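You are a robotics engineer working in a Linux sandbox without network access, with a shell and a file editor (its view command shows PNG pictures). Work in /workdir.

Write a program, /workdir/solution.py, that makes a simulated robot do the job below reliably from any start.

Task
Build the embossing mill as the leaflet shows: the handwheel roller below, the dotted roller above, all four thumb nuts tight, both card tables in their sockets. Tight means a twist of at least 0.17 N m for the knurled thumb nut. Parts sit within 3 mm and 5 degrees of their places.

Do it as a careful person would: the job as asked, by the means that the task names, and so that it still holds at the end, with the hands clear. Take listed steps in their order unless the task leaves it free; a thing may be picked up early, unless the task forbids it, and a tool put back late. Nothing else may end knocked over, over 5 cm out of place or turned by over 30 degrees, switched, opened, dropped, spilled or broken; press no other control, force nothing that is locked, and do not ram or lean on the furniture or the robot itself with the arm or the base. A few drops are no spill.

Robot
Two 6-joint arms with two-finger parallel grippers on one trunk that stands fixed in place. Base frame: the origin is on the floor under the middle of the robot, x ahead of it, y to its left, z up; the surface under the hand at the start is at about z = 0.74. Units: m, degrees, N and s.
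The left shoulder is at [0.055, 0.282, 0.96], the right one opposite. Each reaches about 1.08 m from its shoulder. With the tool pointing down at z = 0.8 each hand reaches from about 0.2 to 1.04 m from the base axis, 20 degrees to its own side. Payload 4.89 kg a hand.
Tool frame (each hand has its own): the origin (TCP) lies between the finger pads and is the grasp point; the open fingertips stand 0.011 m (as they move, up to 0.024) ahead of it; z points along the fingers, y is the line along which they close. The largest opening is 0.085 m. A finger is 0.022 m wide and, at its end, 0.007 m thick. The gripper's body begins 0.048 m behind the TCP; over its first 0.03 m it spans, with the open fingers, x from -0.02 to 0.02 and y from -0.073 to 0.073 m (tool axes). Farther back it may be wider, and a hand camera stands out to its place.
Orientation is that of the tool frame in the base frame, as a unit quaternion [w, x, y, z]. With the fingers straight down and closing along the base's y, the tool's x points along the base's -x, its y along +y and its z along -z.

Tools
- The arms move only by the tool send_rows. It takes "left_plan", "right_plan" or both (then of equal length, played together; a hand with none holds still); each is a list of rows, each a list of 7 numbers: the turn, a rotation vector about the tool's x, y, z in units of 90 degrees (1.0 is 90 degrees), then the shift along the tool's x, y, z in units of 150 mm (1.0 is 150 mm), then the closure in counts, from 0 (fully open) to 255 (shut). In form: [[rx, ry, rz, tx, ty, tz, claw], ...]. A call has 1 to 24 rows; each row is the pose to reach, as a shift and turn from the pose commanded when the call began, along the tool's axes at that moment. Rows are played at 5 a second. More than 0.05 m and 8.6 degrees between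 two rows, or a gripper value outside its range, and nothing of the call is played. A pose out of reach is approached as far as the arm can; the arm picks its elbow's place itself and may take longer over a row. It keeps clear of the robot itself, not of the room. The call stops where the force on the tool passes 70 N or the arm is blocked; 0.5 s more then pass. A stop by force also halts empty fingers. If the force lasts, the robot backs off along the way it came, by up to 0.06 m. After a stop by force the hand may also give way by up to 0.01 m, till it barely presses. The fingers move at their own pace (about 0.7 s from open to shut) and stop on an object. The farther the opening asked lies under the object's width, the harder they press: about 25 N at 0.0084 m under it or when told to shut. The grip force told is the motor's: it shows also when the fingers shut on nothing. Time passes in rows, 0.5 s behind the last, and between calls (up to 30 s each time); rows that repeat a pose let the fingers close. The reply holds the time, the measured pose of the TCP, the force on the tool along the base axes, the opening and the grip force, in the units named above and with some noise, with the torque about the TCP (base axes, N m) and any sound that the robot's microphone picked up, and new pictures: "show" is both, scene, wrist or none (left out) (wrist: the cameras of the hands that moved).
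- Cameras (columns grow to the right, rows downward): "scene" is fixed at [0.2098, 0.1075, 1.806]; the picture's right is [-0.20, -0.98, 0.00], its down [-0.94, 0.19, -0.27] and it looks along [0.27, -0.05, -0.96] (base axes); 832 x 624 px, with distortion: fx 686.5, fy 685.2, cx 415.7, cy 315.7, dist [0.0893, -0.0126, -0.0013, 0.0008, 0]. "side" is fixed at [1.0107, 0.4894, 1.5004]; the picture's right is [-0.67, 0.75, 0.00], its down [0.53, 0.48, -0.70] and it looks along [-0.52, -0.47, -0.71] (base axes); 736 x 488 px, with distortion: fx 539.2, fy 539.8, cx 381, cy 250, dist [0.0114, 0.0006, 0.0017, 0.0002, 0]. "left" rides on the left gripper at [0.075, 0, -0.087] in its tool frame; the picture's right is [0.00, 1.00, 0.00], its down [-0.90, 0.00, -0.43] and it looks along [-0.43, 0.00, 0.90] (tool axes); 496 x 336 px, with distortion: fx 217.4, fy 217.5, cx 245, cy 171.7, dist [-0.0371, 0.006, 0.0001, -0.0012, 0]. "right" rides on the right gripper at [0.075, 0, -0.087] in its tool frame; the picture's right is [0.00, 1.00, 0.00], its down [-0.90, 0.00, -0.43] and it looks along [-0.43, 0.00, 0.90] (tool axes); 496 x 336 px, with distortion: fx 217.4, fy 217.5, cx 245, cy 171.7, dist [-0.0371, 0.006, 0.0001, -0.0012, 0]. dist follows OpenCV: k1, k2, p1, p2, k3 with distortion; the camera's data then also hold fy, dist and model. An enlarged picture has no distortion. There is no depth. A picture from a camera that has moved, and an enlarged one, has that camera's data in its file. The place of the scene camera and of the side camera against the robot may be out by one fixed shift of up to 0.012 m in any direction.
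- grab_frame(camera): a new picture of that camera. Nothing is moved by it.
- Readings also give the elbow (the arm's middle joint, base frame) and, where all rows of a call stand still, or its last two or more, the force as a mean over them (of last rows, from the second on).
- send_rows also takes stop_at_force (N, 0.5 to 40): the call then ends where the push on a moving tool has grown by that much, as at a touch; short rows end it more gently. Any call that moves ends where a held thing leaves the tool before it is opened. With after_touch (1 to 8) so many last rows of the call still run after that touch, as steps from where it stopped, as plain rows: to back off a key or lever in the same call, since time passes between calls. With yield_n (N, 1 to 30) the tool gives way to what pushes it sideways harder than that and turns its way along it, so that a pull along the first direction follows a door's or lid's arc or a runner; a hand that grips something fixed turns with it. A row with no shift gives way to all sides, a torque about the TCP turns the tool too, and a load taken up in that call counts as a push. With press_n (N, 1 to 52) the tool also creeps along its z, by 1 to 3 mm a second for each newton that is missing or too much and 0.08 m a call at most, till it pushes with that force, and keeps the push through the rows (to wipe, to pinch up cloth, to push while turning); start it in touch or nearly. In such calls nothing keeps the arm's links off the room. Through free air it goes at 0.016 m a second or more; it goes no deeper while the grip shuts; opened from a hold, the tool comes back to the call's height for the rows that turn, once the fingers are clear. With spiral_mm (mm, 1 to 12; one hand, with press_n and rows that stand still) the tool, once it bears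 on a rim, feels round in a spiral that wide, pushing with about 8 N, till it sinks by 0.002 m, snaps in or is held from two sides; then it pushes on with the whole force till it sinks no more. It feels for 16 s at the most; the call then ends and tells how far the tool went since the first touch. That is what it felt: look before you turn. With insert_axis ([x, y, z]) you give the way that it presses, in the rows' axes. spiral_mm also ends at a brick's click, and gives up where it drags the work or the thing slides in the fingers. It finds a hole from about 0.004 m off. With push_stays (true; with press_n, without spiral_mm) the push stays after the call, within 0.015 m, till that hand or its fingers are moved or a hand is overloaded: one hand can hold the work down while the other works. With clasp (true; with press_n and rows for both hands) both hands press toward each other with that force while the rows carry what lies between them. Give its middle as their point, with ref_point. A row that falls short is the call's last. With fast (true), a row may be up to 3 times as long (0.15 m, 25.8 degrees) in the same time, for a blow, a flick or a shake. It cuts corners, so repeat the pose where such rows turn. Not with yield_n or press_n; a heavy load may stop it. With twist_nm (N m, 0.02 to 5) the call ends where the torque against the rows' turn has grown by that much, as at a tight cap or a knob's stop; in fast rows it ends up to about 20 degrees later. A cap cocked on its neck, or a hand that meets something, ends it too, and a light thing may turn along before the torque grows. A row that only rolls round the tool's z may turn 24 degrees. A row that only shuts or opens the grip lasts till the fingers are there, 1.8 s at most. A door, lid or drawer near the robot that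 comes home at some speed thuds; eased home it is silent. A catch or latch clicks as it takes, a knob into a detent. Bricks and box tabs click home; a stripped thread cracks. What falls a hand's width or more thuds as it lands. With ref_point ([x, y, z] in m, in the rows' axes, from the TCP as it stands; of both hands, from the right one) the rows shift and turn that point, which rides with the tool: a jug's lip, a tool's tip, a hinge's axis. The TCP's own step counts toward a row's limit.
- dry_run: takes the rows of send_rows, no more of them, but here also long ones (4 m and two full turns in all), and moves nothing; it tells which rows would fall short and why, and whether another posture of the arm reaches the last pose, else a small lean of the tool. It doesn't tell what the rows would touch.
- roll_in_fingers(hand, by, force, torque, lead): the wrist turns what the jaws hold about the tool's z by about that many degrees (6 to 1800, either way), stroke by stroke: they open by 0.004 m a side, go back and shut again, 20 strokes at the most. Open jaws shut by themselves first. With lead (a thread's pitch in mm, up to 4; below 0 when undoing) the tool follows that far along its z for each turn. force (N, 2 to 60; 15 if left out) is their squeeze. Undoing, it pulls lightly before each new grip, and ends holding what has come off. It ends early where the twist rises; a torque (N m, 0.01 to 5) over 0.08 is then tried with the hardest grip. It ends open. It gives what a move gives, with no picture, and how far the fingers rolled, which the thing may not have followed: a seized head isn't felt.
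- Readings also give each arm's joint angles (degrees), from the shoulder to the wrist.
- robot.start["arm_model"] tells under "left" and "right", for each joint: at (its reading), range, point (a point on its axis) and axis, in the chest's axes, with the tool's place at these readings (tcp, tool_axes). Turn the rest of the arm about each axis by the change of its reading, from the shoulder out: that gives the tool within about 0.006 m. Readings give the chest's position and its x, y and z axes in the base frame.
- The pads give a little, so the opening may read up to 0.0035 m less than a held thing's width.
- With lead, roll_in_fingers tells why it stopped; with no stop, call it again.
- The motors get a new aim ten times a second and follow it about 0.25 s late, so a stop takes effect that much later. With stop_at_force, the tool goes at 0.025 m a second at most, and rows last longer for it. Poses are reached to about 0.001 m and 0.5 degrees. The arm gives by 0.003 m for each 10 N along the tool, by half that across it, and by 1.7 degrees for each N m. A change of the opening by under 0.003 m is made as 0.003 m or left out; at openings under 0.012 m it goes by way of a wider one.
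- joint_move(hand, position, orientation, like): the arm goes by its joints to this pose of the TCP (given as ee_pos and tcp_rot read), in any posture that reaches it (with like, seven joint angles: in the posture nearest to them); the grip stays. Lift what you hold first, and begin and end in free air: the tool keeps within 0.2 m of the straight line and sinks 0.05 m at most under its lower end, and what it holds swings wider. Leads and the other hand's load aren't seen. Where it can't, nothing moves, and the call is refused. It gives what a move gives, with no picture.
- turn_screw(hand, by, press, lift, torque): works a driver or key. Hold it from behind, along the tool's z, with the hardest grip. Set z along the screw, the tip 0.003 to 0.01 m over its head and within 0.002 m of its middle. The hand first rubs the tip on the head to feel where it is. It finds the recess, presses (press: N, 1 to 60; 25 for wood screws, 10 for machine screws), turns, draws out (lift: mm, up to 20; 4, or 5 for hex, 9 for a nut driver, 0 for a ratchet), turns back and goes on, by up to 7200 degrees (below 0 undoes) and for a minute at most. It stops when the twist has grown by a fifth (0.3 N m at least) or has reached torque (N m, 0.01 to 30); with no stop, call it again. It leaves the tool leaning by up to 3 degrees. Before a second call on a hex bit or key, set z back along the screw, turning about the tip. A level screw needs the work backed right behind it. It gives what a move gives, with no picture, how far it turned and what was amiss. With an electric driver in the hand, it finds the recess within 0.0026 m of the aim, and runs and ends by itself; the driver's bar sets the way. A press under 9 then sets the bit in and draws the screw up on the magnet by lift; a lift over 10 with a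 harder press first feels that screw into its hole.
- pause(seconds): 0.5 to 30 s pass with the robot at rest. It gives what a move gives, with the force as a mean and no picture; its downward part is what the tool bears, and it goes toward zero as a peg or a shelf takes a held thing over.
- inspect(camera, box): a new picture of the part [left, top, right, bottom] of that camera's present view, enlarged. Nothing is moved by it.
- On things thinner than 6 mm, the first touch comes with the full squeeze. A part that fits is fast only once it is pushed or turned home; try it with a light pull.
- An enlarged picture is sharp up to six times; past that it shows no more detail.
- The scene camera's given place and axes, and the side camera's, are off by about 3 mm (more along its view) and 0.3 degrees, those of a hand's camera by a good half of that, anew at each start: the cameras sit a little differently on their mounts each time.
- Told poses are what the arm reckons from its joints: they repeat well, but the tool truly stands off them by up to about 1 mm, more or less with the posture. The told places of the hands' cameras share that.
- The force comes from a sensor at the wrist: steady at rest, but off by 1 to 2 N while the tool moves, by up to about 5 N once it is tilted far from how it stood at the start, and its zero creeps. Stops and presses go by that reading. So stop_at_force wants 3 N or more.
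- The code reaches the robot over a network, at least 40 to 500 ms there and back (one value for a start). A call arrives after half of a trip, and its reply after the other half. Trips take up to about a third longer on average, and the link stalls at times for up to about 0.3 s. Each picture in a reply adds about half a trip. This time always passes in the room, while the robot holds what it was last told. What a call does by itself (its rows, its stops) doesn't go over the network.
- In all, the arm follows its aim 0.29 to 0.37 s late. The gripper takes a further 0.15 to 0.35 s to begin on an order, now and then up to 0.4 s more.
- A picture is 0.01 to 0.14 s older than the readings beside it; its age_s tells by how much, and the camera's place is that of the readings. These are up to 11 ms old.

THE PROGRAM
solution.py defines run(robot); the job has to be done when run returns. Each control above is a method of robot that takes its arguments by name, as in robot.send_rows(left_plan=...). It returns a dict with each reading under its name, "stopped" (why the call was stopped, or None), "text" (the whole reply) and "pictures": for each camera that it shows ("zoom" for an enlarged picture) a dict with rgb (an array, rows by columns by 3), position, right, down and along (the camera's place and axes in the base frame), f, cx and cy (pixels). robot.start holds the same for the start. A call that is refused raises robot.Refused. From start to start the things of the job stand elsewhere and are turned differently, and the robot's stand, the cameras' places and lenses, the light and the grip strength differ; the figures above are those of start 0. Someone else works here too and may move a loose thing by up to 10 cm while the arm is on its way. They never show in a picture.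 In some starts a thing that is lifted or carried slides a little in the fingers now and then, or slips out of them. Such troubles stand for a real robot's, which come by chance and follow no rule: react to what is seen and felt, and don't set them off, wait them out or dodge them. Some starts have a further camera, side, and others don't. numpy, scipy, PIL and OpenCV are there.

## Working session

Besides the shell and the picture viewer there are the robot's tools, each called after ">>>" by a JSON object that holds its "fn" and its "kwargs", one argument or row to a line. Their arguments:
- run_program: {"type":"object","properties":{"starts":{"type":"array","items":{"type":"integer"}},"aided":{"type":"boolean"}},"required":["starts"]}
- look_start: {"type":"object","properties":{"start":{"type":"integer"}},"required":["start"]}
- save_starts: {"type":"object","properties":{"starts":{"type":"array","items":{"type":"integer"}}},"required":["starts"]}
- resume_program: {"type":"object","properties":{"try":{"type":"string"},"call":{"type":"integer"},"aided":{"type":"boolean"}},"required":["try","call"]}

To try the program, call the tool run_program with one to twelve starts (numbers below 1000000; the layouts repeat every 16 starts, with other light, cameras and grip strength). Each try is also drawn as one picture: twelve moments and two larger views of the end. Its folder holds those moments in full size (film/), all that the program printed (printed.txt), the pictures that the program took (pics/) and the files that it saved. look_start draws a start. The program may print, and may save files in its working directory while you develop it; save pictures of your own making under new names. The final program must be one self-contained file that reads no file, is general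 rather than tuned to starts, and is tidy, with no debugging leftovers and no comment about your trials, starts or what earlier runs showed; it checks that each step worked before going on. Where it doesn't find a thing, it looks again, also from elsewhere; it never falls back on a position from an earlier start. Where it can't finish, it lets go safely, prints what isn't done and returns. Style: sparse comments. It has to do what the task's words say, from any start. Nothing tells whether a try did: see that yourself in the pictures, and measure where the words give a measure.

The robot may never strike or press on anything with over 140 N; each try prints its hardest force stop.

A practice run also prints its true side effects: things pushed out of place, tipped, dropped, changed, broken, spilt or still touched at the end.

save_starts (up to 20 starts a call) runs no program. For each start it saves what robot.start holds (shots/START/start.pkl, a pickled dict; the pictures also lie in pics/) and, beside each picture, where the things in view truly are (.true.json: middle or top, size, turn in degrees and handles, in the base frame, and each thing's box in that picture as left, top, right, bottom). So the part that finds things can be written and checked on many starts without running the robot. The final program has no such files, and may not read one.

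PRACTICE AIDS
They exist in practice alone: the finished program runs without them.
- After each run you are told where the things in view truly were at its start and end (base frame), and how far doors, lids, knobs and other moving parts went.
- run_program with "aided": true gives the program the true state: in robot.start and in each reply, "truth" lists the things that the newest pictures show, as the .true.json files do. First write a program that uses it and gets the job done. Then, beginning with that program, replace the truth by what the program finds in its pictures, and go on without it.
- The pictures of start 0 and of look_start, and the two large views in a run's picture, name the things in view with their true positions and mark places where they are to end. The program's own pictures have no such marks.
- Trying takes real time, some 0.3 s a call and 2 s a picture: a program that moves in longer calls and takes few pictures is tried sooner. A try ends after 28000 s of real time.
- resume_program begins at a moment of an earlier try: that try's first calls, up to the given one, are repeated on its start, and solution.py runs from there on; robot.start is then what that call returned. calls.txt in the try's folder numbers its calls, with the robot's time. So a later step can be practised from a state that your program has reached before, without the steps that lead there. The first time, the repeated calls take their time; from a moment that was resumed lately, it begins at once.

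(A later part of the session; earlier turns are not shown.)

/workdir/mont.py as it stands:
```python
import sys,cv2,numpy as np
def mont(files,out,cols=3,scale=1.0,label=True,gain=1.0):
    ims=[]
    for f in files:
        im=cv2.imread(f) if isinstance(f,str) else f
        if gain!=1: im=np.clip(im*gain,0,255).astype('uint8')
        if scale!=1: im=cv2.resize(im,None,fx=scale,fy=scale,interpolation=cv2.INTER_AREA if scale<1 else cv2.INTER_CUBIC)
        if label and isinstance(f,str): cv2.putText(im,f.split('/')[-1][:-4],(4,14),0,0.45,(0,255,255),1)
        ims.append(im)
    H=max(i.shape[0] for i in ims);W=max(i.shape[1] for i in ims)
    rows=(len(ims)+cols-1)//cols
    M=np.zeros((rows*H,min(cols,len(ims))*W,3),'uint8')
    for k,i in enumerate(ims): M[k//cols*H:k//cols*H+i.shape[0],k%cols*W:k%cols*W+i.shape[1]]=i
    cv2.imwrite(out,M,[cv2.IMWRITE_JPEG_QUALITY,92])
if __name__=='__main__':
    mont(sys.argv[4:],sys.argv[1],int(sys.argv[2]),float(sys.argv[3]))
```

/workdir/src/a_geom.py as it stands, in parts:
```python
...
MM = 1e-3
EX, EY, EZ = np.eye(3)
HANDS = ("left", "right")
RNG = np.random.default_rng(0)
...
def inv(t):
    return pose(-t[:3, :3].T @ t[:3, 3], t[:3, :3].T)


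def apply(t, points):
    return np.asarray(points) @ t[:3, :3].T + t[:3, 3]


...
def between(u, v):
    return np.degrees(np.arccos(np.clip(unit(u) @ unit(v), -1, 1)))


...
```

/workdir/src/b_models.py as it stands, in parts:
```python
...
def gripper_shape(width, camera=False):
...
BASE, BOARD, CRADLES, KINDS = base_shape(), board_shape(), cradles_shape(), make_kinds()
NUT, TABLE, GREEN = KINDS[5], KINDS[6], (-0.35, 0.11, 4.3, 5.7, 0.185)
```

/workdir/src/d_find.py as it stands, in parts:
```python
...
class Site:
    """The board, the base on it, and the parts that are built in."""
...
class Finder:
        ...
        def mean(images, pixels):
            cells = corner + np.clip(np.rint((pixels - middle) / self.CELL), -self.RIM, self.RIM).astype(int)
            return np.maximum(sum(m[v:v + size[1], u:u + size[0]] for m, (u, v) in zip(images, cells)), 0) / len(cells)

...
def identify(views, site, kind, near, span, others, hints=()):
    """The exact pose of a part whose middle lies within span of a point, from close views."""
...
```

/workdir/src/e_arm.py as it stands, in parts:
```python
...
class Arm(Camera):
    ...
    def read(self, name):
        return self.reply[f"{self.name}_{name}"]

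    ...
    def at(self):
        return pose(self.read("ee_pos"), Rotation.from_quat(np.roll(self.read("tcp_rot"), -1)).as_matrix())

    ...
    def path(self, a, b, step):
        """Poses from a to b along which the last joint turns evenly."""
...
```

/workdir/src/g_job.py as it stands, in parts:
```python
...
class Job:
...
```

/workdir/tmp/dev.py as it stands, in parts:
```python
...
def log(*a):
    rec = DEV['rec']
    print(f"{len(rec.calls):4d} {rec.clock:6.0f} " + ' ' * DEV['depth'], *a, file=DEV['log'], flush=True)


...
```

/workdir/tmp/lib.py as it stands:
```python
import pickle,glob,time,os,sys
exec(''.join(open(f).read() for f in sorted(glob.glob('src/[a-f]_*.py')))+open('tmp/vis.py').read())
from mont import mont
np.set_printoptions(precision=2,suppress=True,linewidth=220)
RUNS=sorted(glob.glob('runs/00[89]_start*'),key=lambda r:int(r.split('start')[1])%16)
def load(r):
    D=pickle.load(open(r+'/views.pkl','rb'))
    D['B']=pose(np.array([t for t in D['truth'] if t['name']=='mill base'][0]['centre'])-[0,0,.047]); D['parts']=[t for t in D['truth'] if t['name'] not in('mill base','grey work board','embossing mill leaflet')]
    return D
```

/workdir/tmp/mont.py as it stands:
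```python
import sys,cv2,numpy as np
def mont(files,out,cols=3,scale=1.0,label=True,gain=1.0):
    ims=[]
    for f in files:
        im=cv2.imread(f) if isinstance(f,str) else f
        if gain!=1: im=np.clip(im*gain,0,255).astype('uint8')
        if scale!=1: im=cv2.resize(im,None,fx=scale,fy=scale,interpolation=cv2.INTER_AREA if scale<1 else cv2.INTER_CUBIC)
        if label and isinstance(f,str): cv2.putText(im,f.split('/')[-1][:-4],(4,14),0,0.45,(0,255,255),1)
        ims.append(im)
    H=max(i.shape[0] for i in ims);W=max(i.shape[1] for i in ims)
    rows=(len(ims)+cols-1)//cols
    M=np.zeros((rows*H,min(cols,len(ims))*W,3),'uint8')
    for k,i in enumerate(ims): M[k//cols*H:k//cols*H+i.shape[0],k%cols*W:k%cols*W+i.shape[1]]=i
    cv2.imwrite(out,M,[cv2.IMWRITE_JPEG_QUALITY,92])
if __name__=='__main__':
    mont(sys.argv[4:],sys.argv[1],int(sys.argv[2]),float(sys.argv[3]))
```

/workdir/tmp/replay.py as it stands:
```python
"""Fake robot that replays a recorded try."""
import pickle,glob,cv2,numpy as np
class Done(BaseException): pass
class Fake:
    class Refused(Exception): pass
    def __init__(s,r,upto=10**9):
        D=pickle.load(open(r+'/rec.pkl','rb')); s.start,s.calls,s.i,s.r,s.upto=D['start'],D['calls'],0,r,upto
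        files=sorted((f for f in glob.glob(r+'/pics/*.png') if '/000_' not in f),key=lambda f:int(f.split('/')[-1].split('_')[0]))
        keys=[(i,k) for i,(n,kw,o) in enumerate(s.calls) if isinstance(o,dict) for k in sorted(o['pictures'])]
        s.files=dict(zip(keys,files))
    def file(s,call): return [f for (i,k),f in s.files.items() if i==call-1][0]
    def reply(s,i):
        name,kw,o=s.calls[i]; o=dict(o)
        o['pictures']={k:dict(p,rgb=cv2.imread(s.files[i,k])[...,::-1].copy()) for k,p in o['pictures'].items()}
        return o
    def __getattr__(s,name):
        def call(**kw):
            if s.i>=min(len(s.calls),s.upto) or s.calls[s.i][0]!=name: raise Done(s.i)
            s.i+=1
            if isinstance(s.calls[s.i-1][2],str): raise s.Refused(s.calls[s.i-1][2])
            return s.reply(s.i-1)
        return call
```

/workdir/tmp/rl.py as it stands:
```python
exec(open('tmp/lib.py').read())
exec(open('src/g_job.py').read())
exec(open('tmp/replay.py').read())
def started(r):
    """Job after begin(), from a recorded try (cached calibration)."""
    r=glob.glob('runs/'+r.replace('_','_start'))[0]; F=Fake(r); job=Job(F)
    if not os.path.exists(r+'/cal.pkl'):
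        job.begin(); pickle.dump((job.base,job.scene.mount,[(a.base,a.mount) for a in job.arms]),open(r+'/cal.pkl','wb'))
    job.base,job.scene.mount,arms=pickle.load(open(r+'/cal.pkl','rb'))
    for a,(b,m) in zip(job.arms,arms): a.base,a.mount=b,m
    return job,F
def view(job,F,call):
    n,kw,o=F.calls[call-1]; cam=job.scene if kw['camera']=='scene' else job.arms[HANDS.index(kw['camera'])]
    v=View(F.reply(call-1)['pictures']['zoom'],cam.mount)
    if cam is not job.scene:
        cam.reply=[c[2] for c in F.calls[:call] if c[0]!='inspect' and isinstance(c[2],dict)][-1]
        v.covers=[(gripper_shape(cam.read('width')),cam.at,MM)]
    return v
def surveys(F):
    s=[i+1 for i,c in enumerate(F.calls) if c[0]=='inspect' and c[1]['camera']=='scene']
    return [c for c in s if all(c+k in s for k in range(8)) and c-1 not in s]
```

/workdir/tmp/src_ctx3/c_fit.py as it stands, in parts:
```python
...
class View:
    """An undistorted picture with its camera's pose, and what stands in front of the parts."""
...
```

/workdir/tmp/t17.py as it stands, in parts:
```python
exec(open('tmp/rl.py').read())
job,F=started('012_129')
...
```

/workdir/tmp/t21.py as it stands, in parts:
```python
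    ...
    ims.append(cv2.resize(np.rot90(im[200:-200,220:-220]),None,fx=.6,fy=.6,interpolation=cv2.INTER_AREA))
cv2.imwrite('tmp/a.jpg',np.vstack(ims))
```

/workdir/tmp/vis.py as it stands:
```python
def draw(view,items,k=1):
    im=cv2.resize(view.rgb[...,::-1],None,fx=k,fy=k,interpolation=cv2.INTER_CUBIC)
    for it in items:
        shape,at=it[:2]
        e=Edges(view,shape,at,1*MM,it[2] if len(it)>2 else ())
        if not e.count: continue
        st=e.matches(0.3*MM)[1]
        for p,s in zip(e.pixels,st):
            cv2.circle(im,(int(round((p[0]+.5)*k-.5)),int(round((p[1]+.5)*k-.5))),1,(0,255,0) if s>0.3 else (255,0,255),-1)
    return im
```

```bash
cd /workdir && cat > tmp/t22.py <<'EOF'
exec(open('tmp/lib.py').read())
KN={{'lower block':'lower bearing block','thumb nut':'knurled thumb nut'}.get(k.name,k.name):k for k in KINDS}
res=[]
for r in RUNS[int(sys.argv[1])::int(sys.argv[2])]:
    D=load(r); C=pickle.load(open(r+'/cal.pkl','rb'))
    for k in D:
        if k.startswith('look') and k.endswith('_0'):
            t=D[k]['thing']; h=D[k]['hand']; kind=KN[t['name']]; zs=[D[k],D[k[:-1]+'1']]; vs=[View(z,C[h][1]) for z in zs]
            for v,z in zip(vs,zs): v.covers=[(gripper_shape(.085),z['tool'],MM)]
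            t0=time.time(); p=identify(vs,Site(C[h][0]),kind,np.array(t['centre'])+RNG.normal(0,.004,3),np.array([.03,.03,0]),[])
            c=apply(p.at,(0,-.016*(kind.name[0]=='h'),0)); d=(c-t['centre'])*1000-(C[h][0][:3,3]-D['B'][:3,3])*1000
            tl=between(p.at[:3,2],EZ) if kind.axis!=1 else abs(90-between(p.at[:3,1],EZ))
            if kind.name[0]=='s': tl=min(tl,180-tl)
            res.append((kind.name,p.score,*d,tl-t['tilt'],time.time()-t0))
            if np.linalg.norm(d)>2.2 or abs(tl-t['tilt'])>2.5 or p.score<.45:
                print('  ',r[-2:],k,kind.name,round(p.score,2),d,'tilt',round(tl,1),t['tilt']); cv2.imwrite(f'tmp/bad{r[-2:]}_{k}.jpg',np.vstack([draw(v,[(kind.shape,p.at)]) for v in vs]))
for k in KINDS:
    a=np.array([x[1:] for x in res if x[0]==k.name]); print(k.name,'score',np.percentile(a[:,0],[0,10,50]),'d',np.median(a[:,1:4],0),a[:,1:4].std(0),'t',a[:,-1].mean().round(1),a[:,-1].max().round(1))
EOF
rm -f tmp/bad*.jpg; python3 tmp/t22.py 0 2 > tmp/o1 2>&1 & python3 tmp/t22.py 1 2 > tmp/o2 2>&1; wait; cat tmp/o1 tmp/o2 | cut -c1-200 | head -60
```

```text
lower block score [0.67 0.69 0.75] d [-0.09  0.04  0.53] [0.19 0.25 0.33] t 3.9 5.2
handwheel roller score [0.48 0.51 0.56] d [0.09 0.11 0.21] [0.14 0.47 0.41] t 4.3 8.9
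spacer block score [0.55 0.64 0.68] d [-0.09 -0.04  0.78] [0.21 0.21 0.21] t 4.3 5.4
dotted roller score [0.52 0.53 0.58] d [ 0.34 -0.04 -0.04] [0.16 0.23 0.44] t 3.4 7.7
bearing cap score [0.65 0.65 0.73] d [-0.1  -0.04  0.65] [0.28 0.16 0.37] t 3.7 4.8
thumb nut score [0.46 0.49 0.53] d [-0.19 -0.04  1.14] [0.34 0.24 0.59] t 3.3 7.5
card table score [0.49 0.51 0.58] d [ 0.08 -0.05  0.17] [0.37 0.25 0.63] t 8.5 17.0
   42 look13_0 thumb nut 0.44 [-0.49  0.12  1.53] tilt 0.0 0
   42 look11_0 thumb nut 0.44 [-0.09  0.14  1.01] tilt 0.0 0
   46 look10_0 thumb nut 0.51 [-0.54  0.13  2.36] tilt 0.0 0
lower block score [0.64 0.66 0.78] d [-0.21  0.06  0.79] [0.29 0.24 0.28] t 3.8 5.2
handwheel roller score [0.53 0.55 0.58] d [ 0.01 -0.15  0.33] [0.29 0.29 0.42] t 4.2 4.5
spacer block score [0.57 0.58 0.71] d [-0.23 -0.13  1.08] [0.3  0.38 0.4 ] t 3.9 5.5
dotted roller score [0.54 0.55 0.58] d [0.08 0.   0.25] [0.11 0.12 0.29] t 2.7 3.8
bearing cap score [0.65 0.66 0.74] d [-0.18  0.02  0.71] [0.23 0.25 0.32] t 3.8 4.9
thumb nut score [0.44 0.46 0.51] d [-0.2   0.01  1.08] [0.24 0.21 0.46] t 4.2 10.1
card table score [0.5  0.52 0.6 ] d [-0.08  0.06  0.48] [0.23 0.17 0.33] t 7.6 18.1
```

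```bash
cd /workdir && cat > tmp/t23.py <<'EOF'
exec(open('tmp/rl.py').read())
import re
ims=[]
for r in sys.argv[1:]:
    d=glob.glob('runs/'+r.replace('_','_start'))[0]; F=Fake(d); job=Job(F)
    if not os.path.exists(d+'/cal.pkl'): continue
    base,job.scene.mount,arms=pickle.load(open(d+'/cal.pkl','rb'))
    for a,(b,m) in zip(job.arms,arms): a.board,a.mount=b,m
    for l in open(d+'/log.txt'):
        m=re.match(r' *(\d+) +\d+ +examine <(thumb nut) \[([^\]]*)\]',l)
        if not m: continue
        c=int(m.group(1)); cs=[i+1 for i in range(c,min(c+5,len(F.calls))) if F.calls[i][0]=='inspect' and F.calls[i][1]['camera']!='scene'][:2]
        if len(cs)<2: continue
        vs=[view(job,F,i) for i in cs]; arm=job.arms[HANDS.index(F.calls[cs[0]-1][1]['camera'])]
        p=np.array(m.group(3).split(),float); t0=time.time()
        site=Site(arm.board,built=[(k,s) for k in KINDS[:5] for s in k.slots])
        f=identify(vs,site,NUT,apply(arm.board,p*MM),np.array([.03,.03,0]),[])
        print(r,c,p,apply(inv(arm.board),f.at[:3,3])*1000,round(between(f.at[:3,2],EZ)),round(f.score,2),round(time.time()-t0,1))
        im=draw(vs[1],[(NUT.shape,f.at)]); cv2.putText(im,f'{r} {f.score:.2f}',(5,20),0,.7,(0,255,255),2); ims.append(im)
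ims+=[ims[0]*0]*(-len(ims)%5)
cv2.imwrite('tmp/a.jpg',cv2.resize(np.vstack([np.hstack(ims[i:i+5]) for i in range(0,len(ims),5)]),None,fx=.65,fy=.65,interpolation=cv2.INTER_AREA))
EOF
python3 tmp/t23.py 012_144 012_147 012_157 2>&1 | head -40
```

```text
012_144 351 [100.1 235.6   7.9] [ 97.87 258.22  14.31] 89 0.53 2.2
012_144 386 [-65.1 164.1  -2.7] [-72.58 151.68   8.23] 0 0.41 8.2
012_144 421 [-14.1 256.9   6.6] [-14.61 257.91   7.05] 0 0.49 3.9
012_144 452 [-200.5  302.5   10.5] [-207.52  313.19    9.07] 90 0.44 7.3
012_144 469 [  21.2 -113.3   11.4] [ 26.07 -94.77 111.39] 81 0.7 7.0
012_144 474 [  8.7 -82.2  19.4] [-11.19 -92.97  70.13] 92 0.52 7.4
012_147 284 [ -91.1 -105.2    7.1] [ -90.59 -104.9     8.29] 0 0.53 2.0
012_147 319 [   9.9 -458.9    2.6] [   9.9 -458.9    2.6] 0 0.0 0.9
012_147 332 [ 36.9 228.5   7. ] [ 36.37 226.24   7.5 ] 0 0.48 8.0
012_147 363 [-126.2  234.     7.2] [-125.85  232.49    8.13] 0 0.48 3.7
012_147 399 [  35.1 -459.2    2.7] [  35.1 -459.2    2.7] 0 0.0 0.9
012_147 437 [-201.5  299.7   10.3] [-195.04  306.06   77.98] 84 0.64 7.3
012_157 236 [ 91.7 -33.8   9.6] [ 96.5  -32.13   7.35] 0 0.64 1.9
012_157 280 [-21.2 391.9   2.9] [-22.93 393.8   -2.88] 0 0.49 3.2
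012_157 315 [ 97.  128.    5.8] [ 97.35 126.62   7.59] 0 0.54 2.0
012_157 351 [ 12.5 -93.2  30.9] [ 15.27 -95.34  31.58] 88 0.65 7.1
012_157 356 [  17.  -107.6   26.8] [ -0.41 -92.44  82.59] 90 0.31 7.0
012_157 395 [44.9 59.1 25. ] [27.66 69.78 87.81] 0 0.52 6.8
012_157 408 [-13.4 -91.4  29.1] [  -7.49 -105.98   77.07] 92 0.59 6.6
012_157 413 [ -0.  -93.8   8.1] [ 28.47 -70.06  95.19] 7 0.71 6.6
```

View /workdir/tmp/a.jpg

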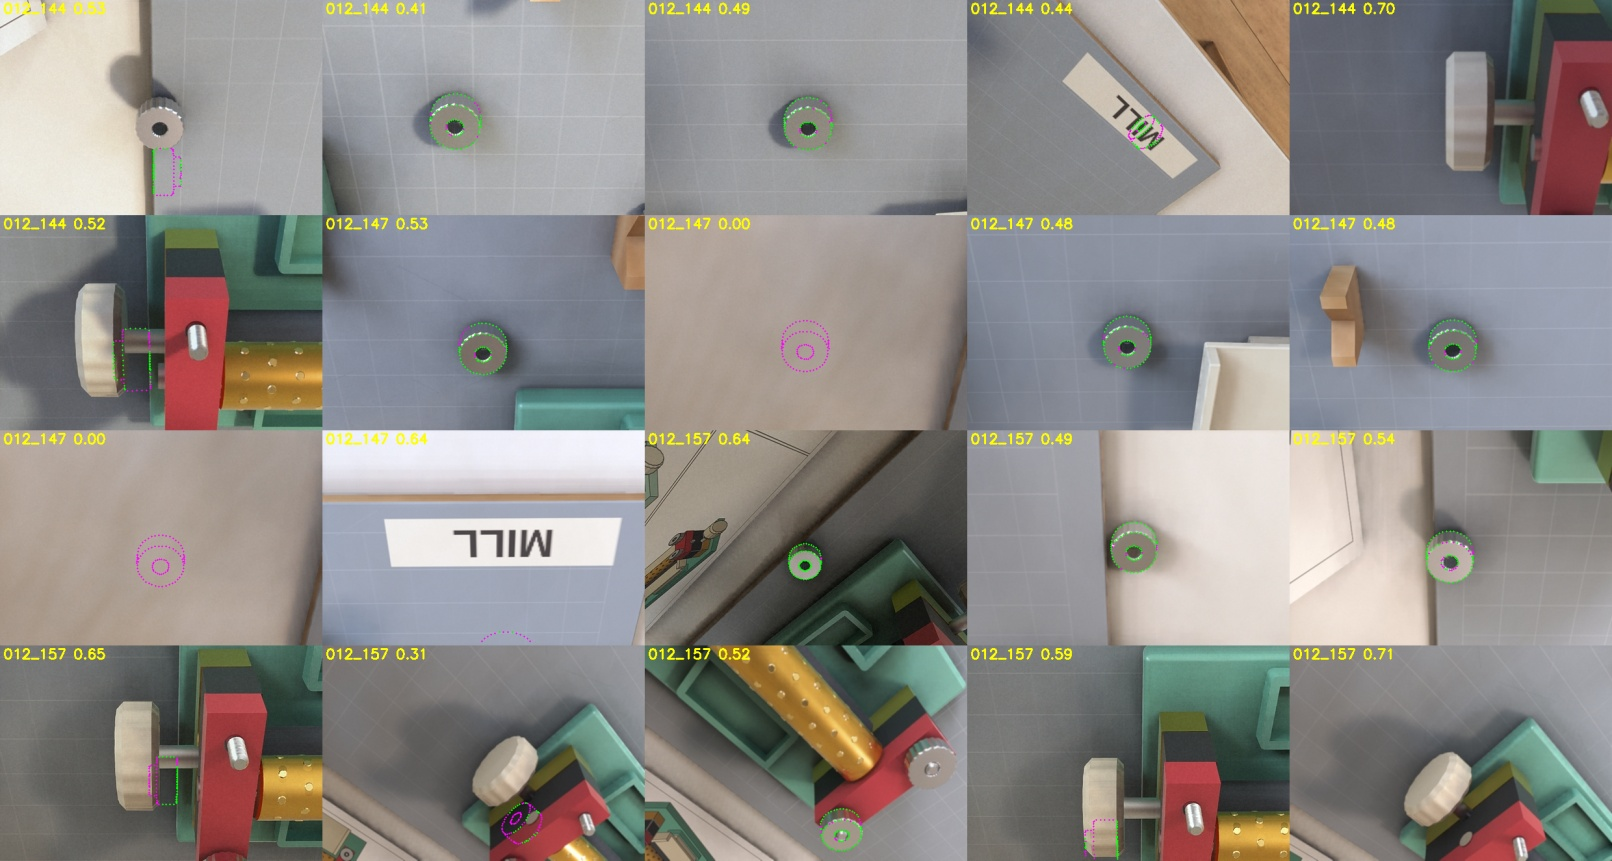

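```bash
cd /workdir && wc -l src/*.py
```

```text
  205 src/a_geom.py
  194 src/b_models.py
  179 src/c_fit.py
  230 src/d_find.py
  139 src/e_arm.py
  143 src/f_plan.py
  437 src/g_job.py
 1527 total
```

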